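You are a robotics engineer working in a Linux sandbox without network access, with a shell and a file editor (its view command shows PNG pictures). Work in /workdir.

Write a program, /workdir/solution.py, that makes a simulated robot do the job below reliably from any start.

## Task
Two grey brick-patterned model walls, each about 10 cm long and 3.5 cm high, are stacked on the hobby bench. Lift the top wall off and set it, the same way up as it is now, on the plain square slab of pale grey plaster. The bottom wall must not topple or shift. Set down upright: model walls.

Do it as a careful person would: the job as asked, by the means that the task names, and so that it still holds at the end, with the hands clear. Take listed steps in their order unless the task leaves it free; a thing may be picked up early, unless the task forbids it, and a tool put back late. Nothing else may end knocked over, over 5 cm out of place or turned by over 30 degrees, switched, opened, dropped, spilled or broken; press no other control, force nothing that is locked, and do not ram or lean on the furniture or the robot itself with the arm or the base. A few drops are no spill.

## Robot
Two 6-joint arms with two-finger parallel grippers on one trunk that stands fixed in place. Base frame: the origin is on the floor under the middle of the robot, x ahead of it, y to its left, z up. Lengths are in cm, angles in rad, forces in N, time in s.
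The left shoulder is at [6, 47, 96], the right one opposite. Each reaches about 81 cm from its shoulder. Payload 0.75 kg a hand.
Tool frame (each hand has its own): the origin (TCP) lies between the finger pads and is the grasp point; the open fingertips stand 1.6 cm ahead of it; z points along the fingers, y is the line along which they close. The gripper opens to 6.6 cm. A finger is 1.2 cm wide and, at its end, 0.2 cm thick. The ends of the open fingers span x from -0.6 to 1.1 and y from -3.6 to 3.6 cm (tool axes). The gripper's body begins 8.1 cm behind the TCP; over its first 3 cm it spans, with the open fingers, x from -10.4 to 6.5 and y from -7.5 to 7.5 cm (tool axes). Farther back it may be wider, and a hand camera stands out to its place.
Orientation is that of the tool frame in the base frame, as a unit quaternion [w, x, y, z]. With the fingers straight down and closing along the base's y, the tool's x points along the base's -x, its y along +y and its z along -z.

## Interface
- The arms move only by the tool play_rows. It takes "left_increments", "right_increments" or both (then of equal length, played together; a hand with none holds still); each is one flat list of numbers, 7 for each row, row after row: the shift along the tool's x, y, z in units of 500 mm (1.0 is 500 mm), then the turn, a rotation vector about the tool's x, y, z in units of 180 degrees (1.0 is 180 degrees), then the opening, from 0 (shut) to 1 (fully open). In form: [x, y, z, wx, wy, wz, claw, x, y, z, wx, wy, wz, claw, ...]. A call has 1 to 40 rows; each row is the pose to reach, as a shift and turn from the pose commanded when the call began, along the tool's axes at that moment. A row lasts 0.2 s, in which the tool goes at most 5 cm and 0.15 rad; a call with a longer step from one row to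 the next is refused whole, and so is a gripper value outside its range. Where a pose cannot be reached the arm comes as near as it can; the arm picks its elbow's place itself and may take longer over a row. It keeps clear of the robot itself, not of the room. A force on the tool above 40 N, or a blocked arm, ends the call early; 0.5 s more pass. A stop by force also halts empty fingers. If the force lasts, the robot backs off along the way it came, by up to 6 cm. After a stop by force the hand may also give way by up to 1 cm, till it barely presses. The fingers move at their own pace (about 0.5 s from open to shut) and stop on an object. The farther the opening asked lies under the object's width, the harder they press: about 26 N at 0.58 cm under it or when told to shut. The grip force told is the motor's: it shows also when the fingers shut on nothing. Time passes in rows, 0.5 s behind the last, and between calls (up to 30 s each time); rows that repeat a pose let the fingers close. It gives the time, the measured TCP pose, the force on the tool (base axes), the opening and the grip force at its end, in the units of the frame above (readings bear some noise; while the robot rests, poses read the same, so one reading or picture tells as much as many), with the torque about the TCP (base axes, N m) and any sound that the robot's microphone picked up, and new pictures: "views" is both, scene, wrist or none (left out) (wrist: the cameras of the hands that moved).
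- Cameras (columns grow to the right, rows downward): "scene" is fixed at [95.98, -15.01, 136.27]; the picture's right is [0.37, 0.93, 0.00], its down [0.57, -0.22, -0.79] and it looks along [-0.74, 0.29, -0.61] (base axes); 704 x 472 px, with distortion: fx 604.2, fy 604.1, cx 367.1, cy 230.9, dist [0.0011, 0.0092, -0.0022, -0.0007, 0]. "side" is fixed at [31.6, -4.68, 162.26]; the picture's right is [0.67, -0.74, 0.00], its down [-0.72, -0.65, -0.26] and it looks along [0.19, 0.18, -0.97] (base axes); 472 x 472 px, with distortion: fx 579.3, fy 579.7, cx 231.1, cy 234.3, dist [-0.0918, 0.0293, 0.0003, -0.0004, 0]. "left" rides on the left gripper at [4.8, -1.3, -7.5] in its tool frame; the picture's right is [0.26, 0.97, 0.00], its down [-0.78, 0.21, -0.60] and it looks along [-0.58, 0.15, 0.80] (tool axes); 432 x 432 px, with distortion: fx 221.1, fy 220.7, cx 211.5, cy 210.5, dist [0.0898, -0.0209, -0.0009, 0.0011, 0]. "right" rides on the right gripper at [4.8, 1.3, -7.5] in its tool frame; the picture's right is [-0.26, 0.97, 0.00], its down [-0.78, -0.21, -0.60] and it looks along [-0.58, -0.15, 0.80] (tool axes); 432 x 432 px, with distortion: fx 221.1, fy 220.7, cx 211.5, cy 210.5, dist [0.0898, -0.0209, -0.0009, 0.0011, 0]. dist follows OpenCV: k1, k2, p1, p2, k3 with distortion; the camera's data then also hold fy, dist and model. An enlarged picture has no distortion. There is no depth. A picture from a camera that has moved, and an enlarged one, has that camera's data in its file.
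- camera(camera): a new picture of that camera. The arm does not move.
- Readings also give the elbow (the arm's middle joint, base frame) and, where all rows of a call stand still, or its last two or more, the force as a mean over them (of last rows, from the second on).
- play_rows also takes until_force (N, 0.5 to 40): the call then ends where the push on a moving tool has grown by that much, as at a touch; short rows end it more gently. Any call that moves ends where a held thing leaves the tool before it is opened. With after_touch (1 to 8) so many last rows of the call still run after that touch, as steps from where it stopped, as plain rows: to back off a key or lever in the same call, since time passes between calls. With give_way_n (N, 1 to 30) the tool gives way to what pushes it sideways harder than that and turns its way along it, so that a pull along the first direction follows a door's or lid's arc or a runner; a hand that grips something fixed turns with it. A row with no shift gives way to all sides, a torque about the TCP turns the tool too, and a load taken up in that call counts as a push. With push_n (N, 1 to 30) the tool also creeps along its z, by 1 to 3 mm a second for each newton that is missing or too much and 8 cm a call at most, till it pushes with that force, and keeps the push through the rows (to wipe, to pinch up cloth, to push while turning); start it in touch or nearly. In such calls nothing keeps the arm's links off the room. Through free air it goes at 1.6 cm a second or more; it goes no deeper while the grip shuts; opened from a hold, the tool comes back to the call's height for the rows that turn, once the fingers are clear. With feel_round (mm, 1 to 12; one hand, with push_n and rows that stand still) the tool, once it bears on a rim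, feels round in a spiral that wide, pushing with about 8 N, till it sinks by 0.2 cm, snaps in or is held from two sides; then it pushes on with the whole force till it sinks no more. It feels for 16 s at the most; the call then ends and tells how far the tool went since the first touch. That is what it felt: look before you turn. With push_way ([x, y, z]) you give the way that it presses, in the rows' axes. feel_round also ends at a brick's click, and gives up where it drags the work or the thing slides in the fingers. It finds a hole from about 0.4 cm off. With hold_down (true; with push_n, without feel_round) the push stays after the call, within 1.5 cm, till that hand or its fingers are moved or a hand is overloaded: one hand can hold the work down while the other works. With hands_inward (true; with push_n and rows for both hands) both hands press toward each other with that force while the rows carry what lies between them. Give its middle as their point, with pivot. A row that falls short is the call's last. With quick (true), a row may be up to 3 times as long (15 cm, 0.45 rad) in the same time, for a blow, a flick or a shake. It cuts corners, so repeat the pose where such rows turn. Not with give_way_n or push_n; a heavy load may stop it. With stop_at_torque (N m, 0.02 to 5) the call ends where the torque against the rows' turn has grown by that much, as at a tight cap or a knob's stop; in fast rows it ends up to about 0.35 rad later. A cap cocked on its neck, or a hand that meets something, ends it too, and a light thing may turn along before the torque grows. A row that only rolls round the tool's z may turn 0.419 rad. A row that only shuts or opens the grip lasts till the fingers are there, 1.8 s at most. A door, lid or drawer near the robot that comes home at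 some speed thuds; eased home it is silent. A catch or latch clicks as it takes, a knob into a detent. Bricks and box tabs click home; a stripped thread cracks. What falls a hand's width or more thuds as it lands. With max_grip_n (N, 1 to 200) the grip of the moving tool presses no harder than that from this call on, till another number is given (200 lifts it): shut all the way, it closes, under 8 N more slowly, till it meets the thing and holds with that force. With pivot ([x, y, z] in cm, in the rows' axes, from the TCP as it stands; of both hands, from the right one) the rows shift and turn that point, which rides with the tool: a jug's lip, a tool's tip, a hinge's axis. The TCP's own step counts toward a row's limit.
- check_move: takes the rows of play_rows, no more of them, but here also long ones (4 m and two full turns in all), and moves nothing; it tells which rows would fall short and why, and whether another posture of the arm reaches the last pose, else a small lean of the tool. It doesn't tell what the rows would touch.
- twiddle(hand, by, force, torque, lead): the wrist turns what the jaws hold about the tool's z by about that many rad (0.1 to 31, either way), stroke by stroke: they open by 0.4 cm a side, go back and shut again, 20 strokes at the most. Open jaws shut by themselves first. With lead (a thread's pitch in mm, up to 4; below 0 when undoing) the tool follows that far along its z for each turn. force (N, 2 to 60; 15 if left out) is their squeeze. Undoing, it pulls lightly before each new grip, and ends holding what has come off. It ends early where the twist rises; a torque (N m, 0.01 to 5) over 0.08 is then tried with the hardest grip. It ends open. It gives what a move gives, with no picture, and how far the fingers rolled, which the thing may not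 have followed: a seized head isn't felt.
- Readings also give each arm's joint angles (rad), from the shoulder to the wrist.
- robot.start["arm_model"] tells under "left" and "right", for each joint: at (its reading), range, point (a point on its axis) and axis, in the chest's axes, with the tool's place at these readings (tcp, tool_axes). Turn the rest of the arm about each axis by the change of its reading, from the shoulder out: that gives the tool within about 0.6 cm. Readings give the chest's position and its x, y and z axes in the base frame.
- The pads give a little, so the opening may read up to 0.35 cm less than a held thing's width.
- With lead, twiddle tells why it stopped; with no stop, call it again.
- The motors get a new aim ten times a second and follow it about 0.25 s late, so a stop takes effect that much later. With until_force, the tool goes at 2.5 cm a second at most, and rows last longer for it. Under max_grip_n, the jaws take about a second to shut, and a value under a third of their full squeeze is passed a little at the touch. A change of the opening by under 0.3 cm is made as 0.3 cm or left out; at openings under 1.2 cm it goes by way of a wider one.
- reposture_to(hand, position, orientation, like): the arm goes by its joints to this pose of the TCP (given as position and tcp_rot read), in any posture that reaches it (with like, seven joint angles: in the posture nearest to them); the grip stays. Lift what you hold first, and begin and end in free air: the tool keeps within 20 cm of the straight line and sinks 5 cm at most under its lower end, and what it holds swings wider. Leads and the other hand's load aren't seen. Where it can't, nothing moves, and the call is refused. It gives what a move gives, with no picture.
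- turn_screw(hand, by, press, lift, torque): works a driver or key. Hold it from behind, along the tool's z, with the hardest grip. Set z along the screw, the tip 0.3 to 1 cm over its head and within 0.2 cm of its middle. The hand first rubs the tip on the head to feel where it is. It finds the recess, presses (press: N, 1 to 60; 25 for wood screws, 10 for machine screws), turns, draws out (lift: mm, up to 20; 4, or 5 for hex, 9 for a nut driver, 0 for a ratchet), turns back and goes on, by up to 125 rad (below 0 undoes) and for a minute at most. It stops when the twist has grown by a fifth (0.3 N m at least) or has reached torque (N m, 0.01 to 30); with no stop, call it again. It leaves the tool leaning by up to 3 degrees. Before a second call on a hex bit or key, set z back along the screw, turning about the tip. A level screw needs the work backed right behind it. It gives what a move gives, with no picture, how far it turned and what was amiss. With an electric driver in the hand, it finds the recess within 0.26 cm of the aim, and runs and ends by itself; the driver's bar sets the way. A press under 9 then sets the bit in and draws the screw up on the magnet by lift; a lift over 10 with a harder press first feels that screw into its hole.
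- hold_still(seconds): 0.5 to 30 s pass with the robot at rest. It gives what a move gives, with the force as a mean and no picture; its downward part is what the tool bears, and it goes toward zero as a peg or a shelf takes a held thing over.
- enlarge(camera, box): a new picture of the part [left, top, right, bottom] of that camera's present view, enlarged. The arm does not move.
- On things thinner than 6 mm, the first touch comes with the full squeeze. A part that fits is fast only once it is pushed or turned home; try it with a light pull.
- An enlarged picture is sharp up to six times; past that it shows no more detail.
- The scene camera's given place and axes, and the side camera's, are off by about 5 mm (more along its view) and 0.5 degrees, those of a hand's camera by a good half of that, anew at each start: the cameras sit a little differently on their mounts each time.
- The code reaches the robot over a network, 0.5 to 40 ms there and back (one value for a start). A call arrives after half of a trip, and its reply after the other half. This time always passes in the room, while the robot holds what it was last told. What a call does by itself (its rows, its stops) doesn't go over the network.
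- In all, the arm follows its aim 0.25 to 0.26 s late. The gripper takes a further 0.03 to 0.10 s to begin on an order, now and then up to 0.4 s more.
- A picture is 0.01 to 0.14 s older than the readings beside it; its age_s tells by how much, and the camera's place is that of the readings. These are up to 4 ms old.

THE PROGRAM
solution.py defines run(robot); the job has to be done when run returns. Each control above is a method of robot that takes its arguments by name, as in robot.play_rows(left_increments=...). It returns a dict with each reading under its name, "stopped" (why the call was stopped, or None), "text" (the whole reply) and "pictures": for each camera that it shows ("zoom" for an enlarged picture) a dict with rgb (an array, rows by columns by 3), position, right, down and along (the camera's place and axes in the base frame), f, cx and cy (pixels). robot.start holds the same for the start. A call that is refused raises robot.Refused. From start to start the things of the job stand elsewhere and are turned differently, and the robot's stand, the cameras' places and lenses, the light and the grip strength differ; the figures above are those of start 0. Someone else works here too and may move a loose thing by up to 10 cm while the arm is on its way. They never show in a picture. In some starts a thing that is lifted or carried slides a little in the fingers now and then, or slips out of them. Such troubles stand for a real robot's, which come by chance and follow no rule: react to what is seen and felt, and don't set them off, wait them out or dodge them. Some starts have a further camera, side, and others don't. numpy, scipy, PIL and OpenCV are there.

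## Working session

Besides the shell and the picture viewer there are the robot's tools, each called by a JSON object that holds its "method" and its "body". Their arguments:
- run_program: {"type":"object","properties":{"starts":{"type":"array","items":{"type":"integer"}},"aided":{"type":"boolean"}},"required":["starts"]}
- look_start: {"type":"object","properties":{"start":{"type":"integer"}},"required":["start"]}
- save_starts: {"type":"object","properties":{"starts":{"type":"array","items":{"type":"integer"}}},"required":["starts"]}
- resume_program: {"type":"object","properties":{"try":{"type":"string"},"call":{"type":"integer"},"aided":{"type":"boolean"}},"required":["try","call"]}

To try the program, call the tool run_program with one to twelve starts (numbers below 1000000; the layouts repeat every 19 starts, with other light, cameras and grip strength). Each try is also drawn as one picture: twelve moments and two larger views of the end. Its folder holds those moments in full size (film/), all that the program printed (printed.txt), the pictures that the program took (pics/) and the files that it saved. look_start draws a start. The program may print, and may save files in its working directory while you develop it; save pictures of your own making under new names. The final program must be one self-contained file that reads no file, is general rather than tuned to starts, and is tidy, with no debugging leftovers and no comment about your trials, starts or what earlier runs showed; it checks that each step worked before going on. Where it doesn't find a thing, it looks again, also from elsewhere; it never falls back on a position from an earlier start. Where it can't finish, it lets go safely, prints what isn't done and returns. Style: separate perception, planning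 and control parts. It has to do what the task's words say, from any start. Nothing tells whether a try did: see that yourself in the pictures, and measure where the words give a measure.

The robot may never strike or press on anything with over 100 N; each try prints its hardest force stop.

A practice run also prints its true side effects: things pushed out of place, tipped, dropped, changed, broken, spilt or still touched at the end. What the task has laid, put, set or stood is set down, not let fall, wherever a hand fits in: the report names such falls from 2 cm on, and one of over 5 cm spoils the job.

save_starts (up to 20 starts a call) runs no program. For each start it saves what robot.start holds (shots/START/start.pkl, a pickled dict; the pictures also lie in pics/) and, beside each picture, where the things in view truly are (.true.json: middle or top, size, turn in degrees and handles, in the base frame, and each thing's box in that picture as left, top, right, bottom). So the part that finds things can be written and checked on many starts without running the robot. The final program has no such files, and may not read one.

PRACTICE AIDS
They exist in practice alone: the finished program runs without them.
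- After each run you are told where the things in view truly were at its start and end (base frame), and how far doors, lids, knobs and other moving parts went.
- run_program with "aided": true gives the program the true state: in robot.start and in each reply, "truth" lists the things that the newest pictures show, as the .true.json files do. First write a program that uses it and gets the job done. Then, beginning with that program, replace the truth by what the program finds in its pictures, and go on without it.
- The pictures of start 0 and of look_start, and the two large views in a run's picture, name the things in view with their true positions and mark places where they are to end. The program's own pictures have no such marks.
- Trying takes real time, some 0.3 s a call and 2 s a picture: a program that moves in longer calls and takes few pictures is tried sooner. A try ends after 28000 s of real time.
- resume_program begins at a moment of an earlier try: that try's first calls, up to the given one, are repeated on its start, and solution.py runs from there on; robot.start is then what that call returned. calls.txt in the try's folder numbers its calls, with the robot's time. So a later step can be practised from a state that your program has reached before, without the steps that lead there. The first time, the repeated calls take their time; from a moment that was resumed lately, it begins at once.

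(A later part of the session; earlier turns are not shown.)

{"method": "run_program", "body": {"starts": [54,61,62,63,64,65,66,67,68,69,70,71]}}

```text
start 54: the program ran to its end; ended at 114 s after 80 calls; force stops 0; side effects: none; picture: runs/013_start54/film.png
truly, at the start (base frame, cm): model wall middle [63.1, 10.0, 85.4], turned -90.0 degrees; plaster model base middle [64.7, -19.4, 80.9], turned -159.0 degrees; model wall middle [63.1, 10.0, 81.8], turned -90.0 degrees; dice tower middle [57.5, 74.5, 88.5], turned 0.0 degrees; dime middle [54.3, 97.9, 80.5], turned 44.0 degrees; coin dish middle [55.5, 98.5, 80.6], turned -90.0 degrees; quarter middle [52.7, 100.9, 80.5], turned -23.0 degrees; game cartridge middle [70.8, 80.0, 84.2], turned -90.0 degrees; quarter middle [53.3, 104.3, 80.5], turned -90.0 degrees; game cartridge middle [75.3, 80.0, 84.2], turned -90.0 degrees; arcade token middle [57.5, 103.5, 80.5], turned 178.0 degrees
truly, at the end (base frame, cm): model wall middle [64.9, -19.6, 83.6], turned -133.0 degrees; plaster model base middle [64.7, -19.4, 80.9], turned -159.0 degrees; model wall middle [63.1, 10.0, 81.8], turned -89.0 degrees
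truly, parts that move: battery tester slider slides from 0 (shut) to 30 (open) mm: 0 at the start, 0 to 0 on the way, 0 at the end; teal gamepad left thumb stick turns from 0 (shut) to 20 (open) degrees: -0 at the start, -0 to -0 on the way, -0 at the end
STOP stopped in row 1 (left hand): the held thing left the tool; the commanded pose is now the measured one slack 5.3 w 0.0
Setback: stopped in row 1 (left hand): the held thing left the tool; the commanded pose is now the measured one.
leg: right far True tilt 42 off 0.0 skew -15 | slid 0.1 cm 2 deg
The top wall stands on the slab.

start 61: the program ran to its end; ended at 120 s after 87 calls; force stops 0; side effects: none; picture: runs/013_start61/film.png
truly, at the start (base frame, cm): model wall middle [58.0, 7.0, 85.4], turned -90.0 degrees; plaster model base middle [65.1, -11.2, 80.9], turned -128.0 degrees; model wall middle [58.0, 7.0, 81.8], turned -90.0 degrees; robot figure middle [80.0, 16.5, 83.0], turned -90.0 degrees; die middle [77.5, 2.0, 80.8], turned -90.0 degrees; golem figure middle [80.0, 10.0, 82.6], turned -90.0 degrees; owl figure middle [80.0, 23.0, 82.9], turned -90.0 degrees; print tray middle [80.0, 16.5, 80.6], turned -90.0 degrees; art brush middle [75.0, -18.5, 80.5], turned -82.0 degrees
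truly, at the end (base frame, cm): model wall middle [65.5, -11.3, 83.6], turned -149.0 degrees; plaster model base middle [65.1, -11.2, 80.9], turned -129.0 degrees; model wall middle [58.0, 7.0, 81.8], turned -90.0 degrees
truly, parts that move: resin curing box door turns from 0 (shut) to 120 (open) degrees: 0 at the start, 0 to 0 on the way, 0 at the end
leg: left far False tilt 48 off 0.0 skew 0 | slid 0.2 cm 1 deg
leg: right far True tilt 39 off 0.0 skew -4 | slid 0.1 cm 2 deg
The top wall stands on the slab.

start 62: the program ran to its end; ended at 67 s after 46 calls; force stops 0; side effects: none; picture: runs/013_start62/film.png
truly, at the start (base frame, cm): model wall middle [67.2, 15.0, 85.4], turned -90.0 degrees; plaster model base middle [58.6, -2.8, 80.9], turned 174.0 degrees; model wall middle [67.2, 15.0, 81.8], turned -90.0 degrees
truly, at the end (base frame, cm): model wall middle [59.1, -2.3, 83.6], turned -63.0 degrees; plaster model base middle [58.6, -2.8, 80.9], turned 174.0 degrees; model wall middle [67.2, 15.0, 81.8], turned -89.0 degrees
truly, parts that move: resin curing box time dial turns from 0 (shut) to 120 (open) degrees: 0 at the start, 0 to 0 on the way, 0 at the end; resin curing box door turns from 0 (shut) to 120 (open) degrees: 0 at the start, 0 to 0 on the way, 0 at the end
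leg: left far False tilt 60 off 0.7 skew 15 | slid 0.3 cm 3 deg
The top wall stands on the slab.

start 63: the program ran to its end; ended at 122 s after 88 calls; force stops 0; side effects: none; picture: runs/013_start63/film.png
truly, at the start (base frame, cm): model wall middle [53.9, 15.0, 85.4], turned -90.0 degrees; plaster model base middle [55.9, -15.6, 80.9], turned 87.0 degrees; model wall middle [53.9, 15.0, 81.8], turned -90.0 degrees; art brush middle [75.0, -18.5, 80.5], turned -82.0 degrees; die middle [77.5, -8.0, 80.8], turned -50.0 degrees
truly, at the end (base frame, cm): model wall middle [56.0, -15.4, 83.6], turned -113.0 degrees; plaster model base middle [55.9, -15.6, 80.9], turned 87.0 degrees; model wall middle [53.9, 15.0, 81.8], turned -90.0 degrees
leg: left far False tilt 36 off 0.0 skew 0 | slid 0.2 cm 1 deg
leg: right far True tilt 45 off 0.0 skew -15 | slid 0.3 cm 2 deg
The top wall stands on the slab.

start 64: the program ran to its end; ended at 117 s after 81 calls; force stops 0; side effects: none; picture: runs/013_start64/film.png
truly, at the start (base frame, cm): model wall middle [58.0, 5.0, 85.4], turned -90.0 degrees; plaster model base middle [63.1, -8.8, 80.9], turned -94.0 degrees; model wall middle [58.0, 5.0, 81.8], turned -90.0 degrees
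truly, at the end (base frame, cm): model wall middle [63.2, -8.7, 83.6], turned -144.0 degrees; plaster model base middle [63.1, -8.8, 80.9], turned -94.0 degrees; model wall middle [58.0, 5.0, 81.8], turned -90.0 degrees
leg: left far False tilt 48 off 0.7 skew 2 | slid 0.2 cm 2 deg
leg: right far True tilt 39 off 0.0 skew -9 | slid 0.2 cm 1 deg
The top wall stands on the slab.

start 65: the program ran to its end; ended at 117 s after 81 calls; force stops 0; side effects: none; picture: runs/013_start65/film.png
truly, at the start (base frame, cm): model wall middle [58.0, 16.1, 85.4], turned -90.0 degrees; plaster model base middle [65.9, -8.0, 80.9], turned 100.0 degrees; model wall middle [58.0, 16.1, 81.8], turned -90.0 degrees; dice tower middle [57.5, 69.5, 88.5], turned 0.0 degrees; nickel middle [52.9, 88.5, 80.5], turned 111.0 degrees; quarter middle [56.5, 87.9, 80.5], turned 19.0 degrees; dime middle [54.3, 92.9, 80.5], turned 44.0 degrees; quarter middle [52.7, 95.9, 80.5], turned -23.0 degrees; coin dish middle [55.5, 93.5, 80.6], turned -90.0 degrees; arcade token middle [58.1, 91.3, 80.5], turned -48.0 degrees; arcade token middle [56.9, 95.1, 80.5], turned -115.0 degrees; quarter middle [53.3, 99.3, 80.5], turned -90.0 degrees; arcade token middle [57.5, 98.5, 80.5], turned 178.0 degrees; game cartridge middle [70.8, 75.0, 84.2], turned -90.0 degrees
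truly, at the end (base frame, cm): model wall middle [66.0, -7.8, 83.6], turned -140.0 degrees; plaster model base middle [65.9, -8.0, 80.9], turned 100.0 degrees; model wall middle [58.0, 16.1, 81.8], turned -90.0 degrees; dice tower middle [57.5, 69.5, 88.5], turned 0.0 degrees
leg: left far False tilt 42 off 0.0 skew 0 | slid 0.1 cm 1 deg
leg: right far True tilt 45 off 0.0 skew -12 | slid 0.2 cm 1 deg
The top wall stands on the slab.

start 66: the program ran to its end; ended at 114 s after 82 calls; force stops 0; side effects: none; picture: runs/013_start66/film.png
truly, at the start (base frame, cm): model wall middle [63.0, 14.8, 85.4], turned -90.0 degrees; plaster model base middle [60.6, -15.4, 80.9], turned 33.0 degrees; model wall middle [63.0, 14.8, 81.8], turned -90.0 degrees; dice tower middle [62.5, 74.5, 88.5], turned 0.0 degrees; nickel middle [57.9, 93.5, 80.5], turned 111.0 degrees; quarter middle [61.5, 92.9, 80.5], turned 19.0 degrees
truly, at the end (base frame, cm): model wall middle [60.6, -15.5, 83.6], turned -116.0 degrees; plaster model base middle [60.6, -15.4, 80.9], turned 33.0 degrees; model wall middle [63.0, 14.8, 81.8], turned -90.0 degrees
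truly, parts that move: teal gamepad left thumb stick turns from 0 (shut) to 20 (open) degrees: -0 at the start, -0 to -0 on the way, -0 at the end
leg: left far False tilt 51 off 0.0 skew 6 | slid 2.3 cm 1 deg
leg: right far True tilt 42 off 0.0 skew -24 | slid 0.5 cm 2 deg
The top wall stands on the slab.

start 67: the program ran to its end; ended at 111 s after 78 calls; force stops 0; side effects: none; picture: runs/013_start67/film.png
truly, at the start (base frame, cm): model wall middle [58.0, 12.7, 85.4], turned -90.0 degrees; plaster model base middle [58.1, -12.4, 80.9], turned -3.0 degrees; model wall middle [58.0, 12.7, 81.8], turned -90.0 degrees; dice tower middle [57.5, 89.5, 88.5], turned 0.0 degrees
truly, at the end (base frame, cm): model wall middle [58.3, -12.3, 83.6], turned -119.0 degrees; plaster model base middle [58.1, -12.4, 80.9], turned -3.0 degrees; model wall middle [58.0, 12.7, 81.8], turned -90.0 degrees; teal gamepad right thumb stick middle [71.0, -50.6, 83.7], turned to -0.0 degrees (shut 0.0, open 20.0); badge middle [58.5, -68.7, 80.7], turned -90.0 degrees; teal gamepad left thumb stick middle [71.9, -47.1, 83.7], turned to -0.0 degrees (shut 0.0, open 20.0)
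truly, parts that move: teal gamepad left thumb stick turns from 0 (shut) to 20 (open) degrees: -0 at the start, -0 to -0 on the way, -0 at the end; orange gamepad left thumb stick turns from 0 (shut) to 20 (open) degrees: -0 at the start, -0 to -0 on the way, -0 at the end; orange gamepad right thumb stick turns from 0 (shut) to 20 (open) degrees: -0 at the start, -0 to -0 on the way, -0 at the end; teal gamepad right thumb stick turns from 0 (shut) to 20 (open) degrees: -0 at the start, -0 to -0 on the way, -0 at the end
leg: left far False tilt 42 off 0.0 skew 0 | slid 1.6 cm 4 deg
leg: right far True tilt 42 off 0.0 skew -12 | slid 0.6 cm 3 deg
The top wall stands on the slab.

start 68: the program ran to its end; ended at 67 s after 50 calls; force stops 0; side effects: none; picture: runs/013_start68/film.png
truly, at the start (base frame, cm): model wall middle [58.0, 23.7, 85.4], turned -90.0 degrees; plaster model base middle [59.8, 1.5, 80.9], turned 155.0 degrees; model wall middle [58.0, 23.7, 81.8], turned -90.0 degrees
truly, at the end (base frame, cm): model wall middle [59.8, 1.8, 83.6], turned -44.0 degrees; plaster model base middle [59.8, 1.5, 80.9], turned 155.0 degrees; model wall middle [57.9, 23.7, 81.8], turned -90.0 degrees
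leg: left far False tilt 42 off 0.0 skew 0 | slid 0.9 cm 1 deg
The top wall stands on the slab.

start 69: the program ran to its end; ended at 69 s after 47 calls; force stops 0; side effects: none; picture: runs/013_start69/film.png
truly, at the start (base frame, cm): model wall middle [58.0, 3.4, 85.4], turned -90.0 degrees; plaster model base middle [64.2, -19.3, 80.9], turned 21.0 degrees; model wall middle [58.0, 3.4, 81.8], turned -90.0 degrees; dice tower middle [57.5, 79.5, 88.5], turned 0.0 degrees; nickel middle [52.9, 98.5, 80.5], turned 111.0 degrees; quarter middle [56.5, 97.9, 80.5], turned 19.0 degrees; game cartridge middle [70.8, 85.0, 84.2], turned -90.0 degrees; dime middle [54.3, 102.9, 80.5], turned 44.0 degrees; arcade token middle [58.1, 101.3, 80.5], turned -48.0 degrees; coin dish middle [55.5, 103.5, 80.6], turned -90.0 degrees; game disc middle [78.2, 68.0, 86.5], turned -90.0 degrees; quarter middle [52.7, 105.9, 80.5], turned -23.0 degrees; game cartridge middle [75.3, 85.0, 84.2], turned -90.0 degrees
truly, at the end (base frame, cm): model wall middle [64.5, -19.5, 83.6], turned -129.0 degrees; plaster model base middle [64.2, -19.3, 80.9], turned 21.0 degrees; model wall middle [57.9, 3.4, 81.8], turned -92.0 degrees
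truly, parts that move: teal gamepad left thumb stick turns from 0 (shut) to 20 (open) degrees: -0 at the start, -0 to -0 on the way, -0 at the end; teal gamepad right thumb stick turns from 0 (shut) to 20 (open) degrees: -0 at the start, -0 to -0 on the way, -0 at the end; teal gamepad battery button slides from 0 (shut) to 2 (open) mm: -0 at the start, -0 to -0 on the way, -0 at the end; orange gamepad left thumb stick turns from 0 (shut) to 20 (open) degrees: -0 at the start, -0 to -0 on the way, -0 at the end
leg: right far True tilt 60 off 0.7 skew -12 | slid 0.2 cm 2 deg
The top wall stands on the slab.

start 70: the program ran to its end; ended at 108 s after 101 calls; force stops 0; side effects: model wall tipped; model base was pushed out of place; model wall was pushed out of place; model wall is still touched; model wall is still touched; model wall was to be left alone; picture: runs/013_start70/film.png
truly, at the start (base frame, cm): model wall middle [58.0, 5.0, 85.4], turned -90.0 degrees; plaster model base middle [60.7, -20.2, 80.9], turned 114.0 degrees; model wall middle [58.0, 5.0, 81.8], turned -90.0 degrees
truly, at the end (base frame, cm): model wall middle [65.4, -23.8, 81.5], turned -162.0 degrees; plaster model base middle [63.4, -31.4, 80.9], turned 109.0 degrees; model wall middle [63.2, -18.2, 81.8], turned -127.0 degrees; art brush middle [75.0, -13.5, 80.5], turned -82.0 degrees; palette with green paint middle [76.5, -35.0, 80.4], turned -90.0 degrees; computer drive middle [82.5, -25.0, 85.5], turned -90.0 degrees; die middle [77.5, -3.0, 80.8], turned -50.0 degrees; drive rack middle [87.0, -25.0, 81.5], turned -90.0 degrees; computer drive middle [87.0, -25.0, 85.5], turned -90.0 degrees; die middle [78.5, 2.0, 80.8], turned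 -70.0 degrees; computer drive middle [91.5, -25.0, 85.5], turned -90.0 degrees; paint pot middle [91.8, -11.5, 82.5], turned -90.0 degrees; die middle [77.5, 7.0, 80.8], turned -90.0 degrees; paint pot middle [91.0, -6.0, 82.5], turned -90.0 degrees; paint pot middle [91.8, -0.5, 82.5], turned -90.0 degrees; orange gamepad left thumb stick middle [87.2, -44.8, 83.7], turned to -0.0 degrees (shut 0.0, open 20.0)
truly, parts that move: orange gamepad left thumb stick turns from 0 (shut) to 20 (open) degrees: -0 at the start, -0 to -0 on the way, -0 at the end
STOP stopped in row 14 (right hand): the held thing left the tool; the commanded pose is now the measured one slack 7.3 w 0.0
Setback: stopped in row 14 (right hand): the held thing left the tool; the commanded pose is now the measured one.
Setback: the wall has been moved.
Setback: the slab is not where it was.
Setback: the slab is not where it was.
Setback: the slab is not where it was.
Setback: the slab is not where it was.
Setback: the slab is not where it was.
Setback: the slab is not where it was.
Not done: the top wall does not stand on the slab, since there were too many setbacks.

start 71: the program ran to its end; ended at 71 s after 49 calls; force stops 0; side effects: none; picture: runs/013_start71/film.png
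truly, at the start (base frame, cm): model wall middle [53.9, 10.0, 85.4], turned -90.0 degrees; plaster model base middle [58.6, -10.6, 80.9], turned -23.0 degrees; model wall middle [53.9, 10.0, 81.8], turned -90.0 degrees
truly, at the end (base frame, cm): model wall middle [58.5, -9.4, 83.6], turned -38.0 degrees; plaster model base middle [58.6, -10.6, 80.9], turned -23.0 degrees; model wall middle [53.8, 10.0, 81.8], turned -90.0 degrees
leg: left far False tilt 57 off 0.7 skew 0 | slid 1.4 cm 2 deg
The top wall stands on the slab.
```

```bash
cd /workdir && ls && wc -l src/*.py dev/debug.py && cat src/a_geometry.py src/b_view.py
```

```text
build.sh
dev
pics
runs
sheet_scene0.png
sheet_scene1.png
sheet_side.jpg
shots
solution.py
src
start0
summary.py
v.png
  262 src/a_geometry.py
  139 src/b_view.py
  293 src/c_find.py
  155 src/d_world.py
  232 src/e_plan.py
  206 src/f_arm.py
  188 src/g_job.py
   82 dev/debug.py
 1557 total
"""Lift the top model wall off the stack and stand it on the plaster slab.

The fixed cameras find the things, a hand camera measures them against the
fingers, and the wall is carried level, close over the bench.  Where no one
arm reaches both places, one arm stands the wall on a clear spot of the bench
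and the other takes it from there.  Lengths are in cm, angles in rad.
"""
from dataclasses import dataclass, replace
from functools import cached_property
from itertools import product

import cv2
import numpy as np
from scipy.spatial.transform import Rotation

BENCH_Z, BENCH_THICKNESS = 80.0, 4.5
WALL_SIZE = np.array([10.0, 2.2, 3.6])
SLAB_SIZE = np.array([9.0, 9.0, 1.8])
BRICK_LENGTH, BRICK_HEIGHT = 2.0, 1.2
FULL_OPENING, PAD_AHEAD = 6.6, 1.2
WORK_MIDDLE, WORK_EXTENT = np.array([60.0, 0.0, BENCH_Z]), (14.0, 40.0)
FARTHEST_X, MOVE_RANGE = 76.0, 13.0
AHEAD, LEFT, UP = np.eye(3)
FLAT = AHEAD + LEFT


class Setback(Exception):
    """A step did not work; the job goes on from a fresh look."""


class Lost(Setback):
    """The wall has to be looked for."""


class Unfinished(Exception):
    """The job can't be finished."""


# ================================================================== geometry

def first(items):
    return items[0]


def turn(vector):
    """Rotation matrix (or a stack of them) of a rotation vector."""
    return Rotation.from_rotvec(vector).as_matrix()


def turn_of(matrix):
    return Rotation.from_matrix(matrix).as_rotvec()


def about(axis, angle):
    """Rotation matrix about a unit axis; an array of angles gives an array of matrices."""
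    skew = np.cross(np.eye(3), axis)
    angle = np.asarray(angle, float)[..., None, None]
    return np.eye(3) + np.sin(angle) * skew + (1 - np.cos(angle)) * (skew @ skew)


def unit(vectors):
    return vectors / np.maximum(np.linalg.norm(vectors, axis=-1, keepdims=True), 1e-9)


def wrap(angle, period=2 * np.pi):
    return (angle + period / 2) % period - period / 2


@dataclass(frozen=True, eq=False)
class Pose:
    """A frame, or an array of frames: its origin, and its axes as the columns of a matrix."""
    origin: np.ndarray
    axes: np.ndarray

    @staticmethod
    def level(origin, heading):
        return Pose(np.array(origin, float), about(UP, heading))

    def __matmul__(self, other):
        return Pose(self.origin + (self.axes @ other.origin[..., None])[..., 0], self.axes @ other.axes)

    def __getitem__(self, index):
        return Pose(self.origin[index], self.axes[index])

    def inverse(self):
        return Pose(-self.origin @ self.axes, self.axes.T)

    def place(self, points):
        if self.origin.ndim == 1:
            return points @ self.axes.T + self.origin
        return points @ np.swapaxes(self.axes, -1, -2) + self.origin[..., None, :]

    def local(self, points):
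        return (points - self.origin) @ self.axes

    def shifted(self, shift):
        return Pose(self.origin + shift, self.axes)

    def toward(self, other, share):
        return Pose(self.origin + share * (other.origin - self.origin),
                    turn(share * turn_of(other.axes @ self.axes.T)) @ self.axes)

    def apart(self, other):
        """Distance and angle to another pose."""
        return (np.linalg.norm(other.origin - self.origin),
                np.linalg.norm(turn_of(other.axes @ self.axes.T)))

    @property
    def heading(self):
        return np.arctan2(self.axes[..., 1, 0], self.axes[..., 0, 0])

    @property
    def lean(self):
        return np.arccos(np.clip(self.axes[2, 2], -1.0, 1.0))


STILL = Pose(np.zeros(3), np.eye(3))


@dataclass(frozen=True, eq=False)
class Block:
    """A box with rounded edges: a wall, the stack of both, or the slab."""
    pose: Pose
    size: np.ndarray
    rounding: float
    bricks: bool

    @staticmethod
    def wall(x=0.0, y=0.0, heading=0.0, foot=BENCH_Z, storeys=1):
        size = WALL_SIZE * [1, 1, storeys]
        return Block(Pose.level([x, y, foot + size[2] / 2], heading), size, 0.15, True)

    @staticmethod
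    def slab(x=0.0, y=0.0, heading=0.0):
        return Block(Pose.level([x, y, BENCH_Z + SLAB_SIZE[2] / 2], heading), SLAB_SIZE, 0.3, False)

    def moved(self, motion):
        return replace(self, pose=motion @ self.pose)

    def at(self, pose):
        return replace(self, pose=pose)

    @property
    def top(self):
        return self.corners()[:, 2].max()

    def corners(self):
        return self.pose.place(np.array(list(product((-0.5, 0.5), repeat=3))) * self.size)

    def distance(self, points):
        """How far points lie outside the block."""
        beyond = np.abs(self.pose.local(points)) - self.size / 2
        return np.linalg.norm(np.maximum(beyond, 0.0), axis=-1)

    def in_line(self, eye, points, margin=0.0):
        """Whether the lines of sight from the eye through the points meet the block."""
        start = self.pose.local(eye)
        rays = self.pose.local(points) - start
        rays = np.where(np.abs(rays) < 1e-9, 1e-9, rays)
        half = self.size / 2 + margin
        a, b = (-half - start) / rays, (half - start) / rays
        enter, leave = np.minimum(a, b).max(-1), np.maximum(a, b).min(-1)
        return (enter < leave) & (leave > 0)

    def outline(self, eye, spacing):
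        """Points on the edges with their tangents and outward normals, and the angle of view that
        each stands for (0 off the silhouette).  The eye may be an array of shape (n, 1, 3)."""
        core = self.size / 2 - self.rounding
        points, pieces, one, other = [], [], [], []
        for k, s1, s2 in product(range(3), (-1, 1), (-1, 1)):
            along, n1, n2 = np.roll(np.eye(3), -k, axis=0) * [[1], [s1], [s2]]
            count = max(3, int(round(self.size[k] / spacing)))
            for share in (np.arange(count) + 0.5) / count * 2 - 1:
                points.append((along * share + n1 + n2) * core)
                pieces.append(along * self.size / count), one.append(n1), other.append(n2)
        points, pieces, one, other = map(np.array, (points, pieces, one, other))
        sight = self.pose.local(eye) - points
        a, b = (sight * one).sum(-1, keepdims=True), (sight * other).sum(-1, keepdims=True)
        normals = unit(np.abs(b) * one + np.abs(a) * other)
        back = self.pose.axes.T
        return (self.pose.place(points + self.rounding * normals), unit(pieces) @ back,
                normals @ back, (a * b < 0)[..., 0] * angle_of_view(pieces, sight))

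    def joints(self, eye, spacing):
        """Points on the mortar joints that face the eye, with their tangents, the angle of view
        that each stands for and the step to the next joint."""
        half = self.size / 2
        face = half - self.rounding / 3
        x, y, z = np.eye(3)
        lines = [(x * at + z * side * face[2], y, z * side, x * BRICK_LENGTH)
                 for at, side in product(np.arange(BRICK_LENGTH - half[0], half[0] - 0.1, BRICK_LENGTH), (-1, 1))]
        for at, side in product(np.arange(BRICK_HEIGHT - half[2], half[2] - 0.1, BRICK_HEIGHT), (-1, 1)):
            lines.append((z * at + x * side * face[0], y, x * side, z * BRICK_HEIGHT))
            lines.append((z * at + y * side * face[1], x, y * side, z * BRICK_HEIGHT))
        rows, eye = [], self.pose.local(eye)
        for middle, along, outward, pitch in lines if self.bricks else []:
            if unit(eye - middle) @ outward > 0.15:
                span = half @ along - 0.35
                count = min(10, int(2 * span / spacing) + 2)
                rows += [(middle + at * along, along * 2 * (half @ along) / count, pitch)
                         for at in np.linspace(-span, span, count)]
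        points, pieces, pitches = np.reshape(rows, (-1, 3, 3)).transpose(1, 0, 2)
        back = self.pose.axes.T
        return self.pose.place(points), unit(pieces) @ back, angle_of_view(pieces, eye - points), pitches @ back


def angle_of_view(pieces, sights):
    return np.linalg.norm(np.cross(pieces, sights), axis=-1) / (sights * sights).sum(-1)


class Chain:
    """Kinematics of one arm, with the lengths taken from the robot's model of it.
    The six joints are: yaw, shoulder, elbow, forearm roll, wrist pitch, hand roll."""
    MOVING = [0, 1, 3, 4, 5, 6]

    def __init__(self, start, side):
        model = start["arm_model"][side]
        shoulder, elbow, wrist = np.array(model["point"])[[1, 3, 5]]
        self.shoulder = shoulder + start["chest position"]
        self.upper, self.fore, self.hand = np.linalg.norm(
            [elbow - shoulder, wrist - elbow, model["tcp"] - wrist], axis=1)
        self.sign = np.sign(model["axis"][0][2])
        upper = (elbow - shoulder) @ about(UP, self.sign * model["at"][0])
        self.crook = np.arctan2(upper[0], upper[2]) - model["at"][1]
        self.limits = np.array(model["range"])[self.MOVING]

    def wrist(self, tool):
        return tool.origin - self.hand * tool.axes[..., 2]

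    def slack(self, tool):
        """How much farther the arm could stretch with the tool in this pose."""
        return self.upper + self.fore - np.linalg.norm(self.wrist(tool) - self.shoulder, axis=-1)

    def drawn_in(self, tool, slack):
        """The pose, moved toward the shoulder if need be so that this much slack is left."""
        outward = unit((self.wrist(tool) - self.shoulder) * FLAT)
        while self.slack(tool) < slack and (self.wrist(tool) - self.shoulder) @ outward > 1:
            tool = tool.shifted(-0.02 * outward)
        return tool

    def joints(self, tool):
        x, y, z = np.moveaxis(self.wrist(tool) - self.shoulder, -1, 0)
        span = np.minimum(np.sqrt(x * x + y * y + z * z), self.upper + self.fore - 1e-6)
        heading, slope = np.arctan2(y, x), np.arctan2(np.hypot(x, y), z)
        excess = (self.upper ** 2 - self.fore ** 2) / span
        upper = slope - np.arccos((span + excess) / (2 * self.upper)) - self.crook
        fore = slope + np.arccos((span - excess) / (2 * self.fore))
        hand = about(LEFT, -fore) @ about(UP, -heading) @ tool.axes
        return np.stack([self.sign * heading, upper, fore - upper,
                         self.sign * np.arctan2(hand[..., 1, 2], hand[..., 0, 2]),
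                         np.arccos(np.clip(hand[..., 2, 2], -1, 1)),
                         self.sign * np.arctan2(hand[..., 2, 1], -hand[..., 2, 0])], -1)

    def elbow(self, joints):
        axes = about(UP, self.sign * joints[0]) @ about(LEFT, joints[1] + self.crook)
        return self.shoulder + self.upper * axes[:, 2]

    def tool(self, joints):
        yaw, shoulder, elbow, roll, pitch, spin = joints
        fore = about(UP, self.sign * yaw) @ about(LEFT, shoulder + elbow)
        axes = fore @ about(UP, self.sign * roll) @ about(LEFT, pitch) @ about(UP, self.sign * spin)
        return Pose(self.elbow(joints) + self.fore * fore[:, 2] + self.hand * axes[:, 2], axes)


# ================================================================ perception

class View:
    """A picture with its camera, and the colour measures that the fits use."""

    def __init__(self, picture, camera=None):
        axes = np.column_stack([picture["right"], picture["down"], picture["along"]])
        self.camera = camera or Pose(np.array(picture["position"], float), axes)
        self.focal = np.array([picture["f"], picture.get("fy", picture["f"])], float)
        self.centre = np.array([picture["cx"], picture["cy"]], float)
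        self.dist = np.array(picture.get("dist", np.zeros(5)), float)
        self.rgb = cv2.GaussianBlur(np.asarray(picture["rgb"], np.float32), (0, 0), 0.6)
        self.bright = self.rgb.mean(2)
        self.chroma = self.rgb[..., 0] - self.rgb[..., 2]
        self.open = np.ones(self.bright.shape, np.uint8)

    @property
    def eye(self):
        return self.camera.origin

    def project(self, points):
        """Pixels of points; far outside the picture for what the lens can't see."""
        local = self.camera.local(points)
        x, y = np.moveaxis(local[..., :2] / np.maximum(local[..., 2:], 0.05), -1, 0)
        k1, k2, p1, p2, k3 = self.dist
        r2 = x * x + y * y
        bent = np.minimum(r2, 2.0)
        radial = 1 + bent * (k1 + bent * (k2 + bent * k3))
        flat = np.stack([x * radial + 2 * p1 * x * y + p2 * (r2 + 2 * x * x),
                         y * radial + 2 * p2 * x * y + p1 * (r2 + 2 * y * y)], -1)
        return np.clip(flat * self.focal + self.centre, -5000, 5000)

    def pixel_size(self, points):
        return np.maximum(self.camera.local(points)[..., 2:], 0.5) / self.focal[0]

    @staticmethod
    def read(image, pixels):
        """Values of an image at pixels, 0 outside it."""
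        count = int(np.prod(pixels.shape[:-1]))
        grid = np.zeros((count // 1024 + 1, 1024, 2), np.float32)
        grid.reshape(-1, 2)[:count] = pixels.reshape(-1, 2)
        values = cv2.remap(image, grid, None, cv2.INTER_LINEAR)
        return values.reshape(-1, *image.shape[2:])[:count].reshape(pixels.shape[:-1] + image.shape[2:])

    def sees(self, pixels):
        inside = ((pixels > 1) & (pixels < np.array(self.open.shape[::-1]) - 2)).all(-1)
        return inside & (self.read(self.open, pixels) > 0)

    def hide(self, points, margin=3):
        """Leave out the part of the picture that the hull of these points covers."""
        hull = cv2.convexHull(np.round(self.project(points)).astype(np.int32))
        cv2.fillConvexPoly(self.open, hull, 0)
        cv2.polylines(self.open, [hull], True, 0, 2 * margin)

    def wood(self):
        """Brightness and chroma of the bare bench in this picture."""
        pixels = self.project(np.mgrid[52:74:0.7, -50:50:0.7, BENCH_Z:BENCH_Z + 1].reshape(3, -1).T)
        pixels = pixels[self.sees(pixels)]
        bright, chroma = self.read(self.bright, pixels), self.read(self.chroma, pixels)
        timber = (chroma > 0.35 * bright) & (bright > 60)
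        if timber.sum() < 20:
            return 160.0, 100.0
        return np.median(bright[timber]), np.median(chroma[timber])

    def greyness(self):
        """1 where a pixel has the colour of plaster, 0 on wood and on what is black."""
        bright, chroma = self.wood()
        shade = self.bright / bright
        limit = np.interp(shade, [0.2, 0.5, 1.2, 1.45], [0.2, 0.44, 0.48, 0.25])
        pale = np.clip((limit - self.chroma / chroma) / 0.16 + 0.5, 0, 1)
        return (pale * np.clip((shade - 0.15) / 0.1, 0, 1)).astype(np.float32)

    def grooves(self):
        """1 on thin dark lines, such as mortar joints, and 0 elsewhere."""
        around = cv2.morphologyEx(self.bright, cv2.MORPH_CLOSE, np.ones((11, 11), np.uint8))
        return np.clip(((around - self.bright) / (around + 15) - 0.04) / 0.1, 0, 1)

    def find_edges(self, points, tangents, normals, reach, kind):
        """Look along each normal, up to `reach` pixels, for an edge of the given kind.
        Returns its offset in pixels and how clear it is (0 to 1)."""
        size = self.pixel_size(points)
        steps = np.arange(-np.ceil(reach) - 2, np.ceil(reach) + 2.1, 0.5)
        across = points[:, None] + (normals * size)[:, None] * steps[:, None]
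        pixels = self.project(across[:, None] + (tangents * size)[:, None, None] * np.array([-1.2, 0, 1.2])[:, None, None])
        colour = self.read(self.rgb, pixels).mean(1)
        seen = self.sees(pixels).all(1)
        bright, chroma = colour.mean(-1), colour[..., 0] - colour[..., 2]
        level = (bright * seen).sum(1, keepdims=True) / np.maximum(seen.sum(1, keepdims=True), 1) + 15
        rise = (bright[:, 5:-1] - bright[:, 1:-5]) / level
        if kind == "joint":
            answer = 2 * (np.minimum(bright[:, 6:], bright[:, :-6]) - bright[:, 3:-3]) / level
        elif kind == "finger":
            answer = rise
        else:
            answer = np.hypot(np.maximum(chroma[:, 5:-1] - chroma[:, 1:-5], 0) / level * 1.5, 0.4 * rise)
        steps, valid = steps[3:-3], seen[:, 6:] & seen[:, :-6]
        near = np.exp(-0.5 * (steps / reach) ** 2) * (np.abs(steps) <= reach)
        best = np.clip(np.argmax(answer * near * valid, 1), 1, len(steps) - 2)
        rows = np.arange(len(points))
        before, peak, after = (answer[rows, best + k] for k in (-1, 0, 1))
        shift = np.clip(0.5 * (after - before) / np.maximum(2 * peak - before - after, 1e-6), -1, 1)
        usable = valid[rows, best - 1] & valid[rows, best + 1] & valid[:, len(steps) // 2]
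        return steps[best] + 0.5 * shift, np.clip((peak - 0.02) / 0.2, 0, 1) * usable


def small_motion(vector, pivot):
    """The motion that shifts by a vector's first three numbers and turns about a pivot by its last three."""
    axes = turn(vector[..., 3:])
    return Pose(pivot + vector[..., :3] - axes @ pivot, axes)


def align(view, marks, pivot, spread, start=None, reaches=(6, 4, 3, 2.5, 2, 2)):
    """Find the small motion that lays a model's edges on those in the picture.

    marks(motion, reach) gives the model's points, their normals, the offset and clarity
    of the edge found at each, and the length in pixels that each stands for.  Spread is
    the covariance of the motion.  Returns its vector and the share of the edges found.
    """
    vector = np.zeros(6) if start is None else np.array(start, float)
    stiffness = np.linalg.inv(spread)
    agreed = 0.0
    for reach in reaches:
        points, normals, offsets, clarity, lengths = marks(small_motion(vector, pivot), reach)
        if len(points) < 8:
            return vector, 0.0
        rows = np.hstack([normals, np.cross(points - pivot - vector[:3], normals)]) / view.pixel_size(points)
        step = np.zeros(6)
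        for scale in (0.6 * reach, 0.4 * reach, max(0.25 * reach, 0.7), max(0.2 * reach, 0.7)):
            misses = offsets - rows @ step
            trust = 0.3 * clarity * np.minimum(lengths / 4, 2) / (1 + (misses / scale) ** 2)
            step = np.linalg.solve(rows.T @ (rows * trust[:, None]) + stiffness,
                                   rows.T @ (trust * offsets) - stiffness @ vector)
        vector = vector + step
        agreed = np.average((np.abs(offsets - rows @ step) < 0.75 * reach) & (clarity > 0.1), weights=lengths)
    return vector, agreed
```

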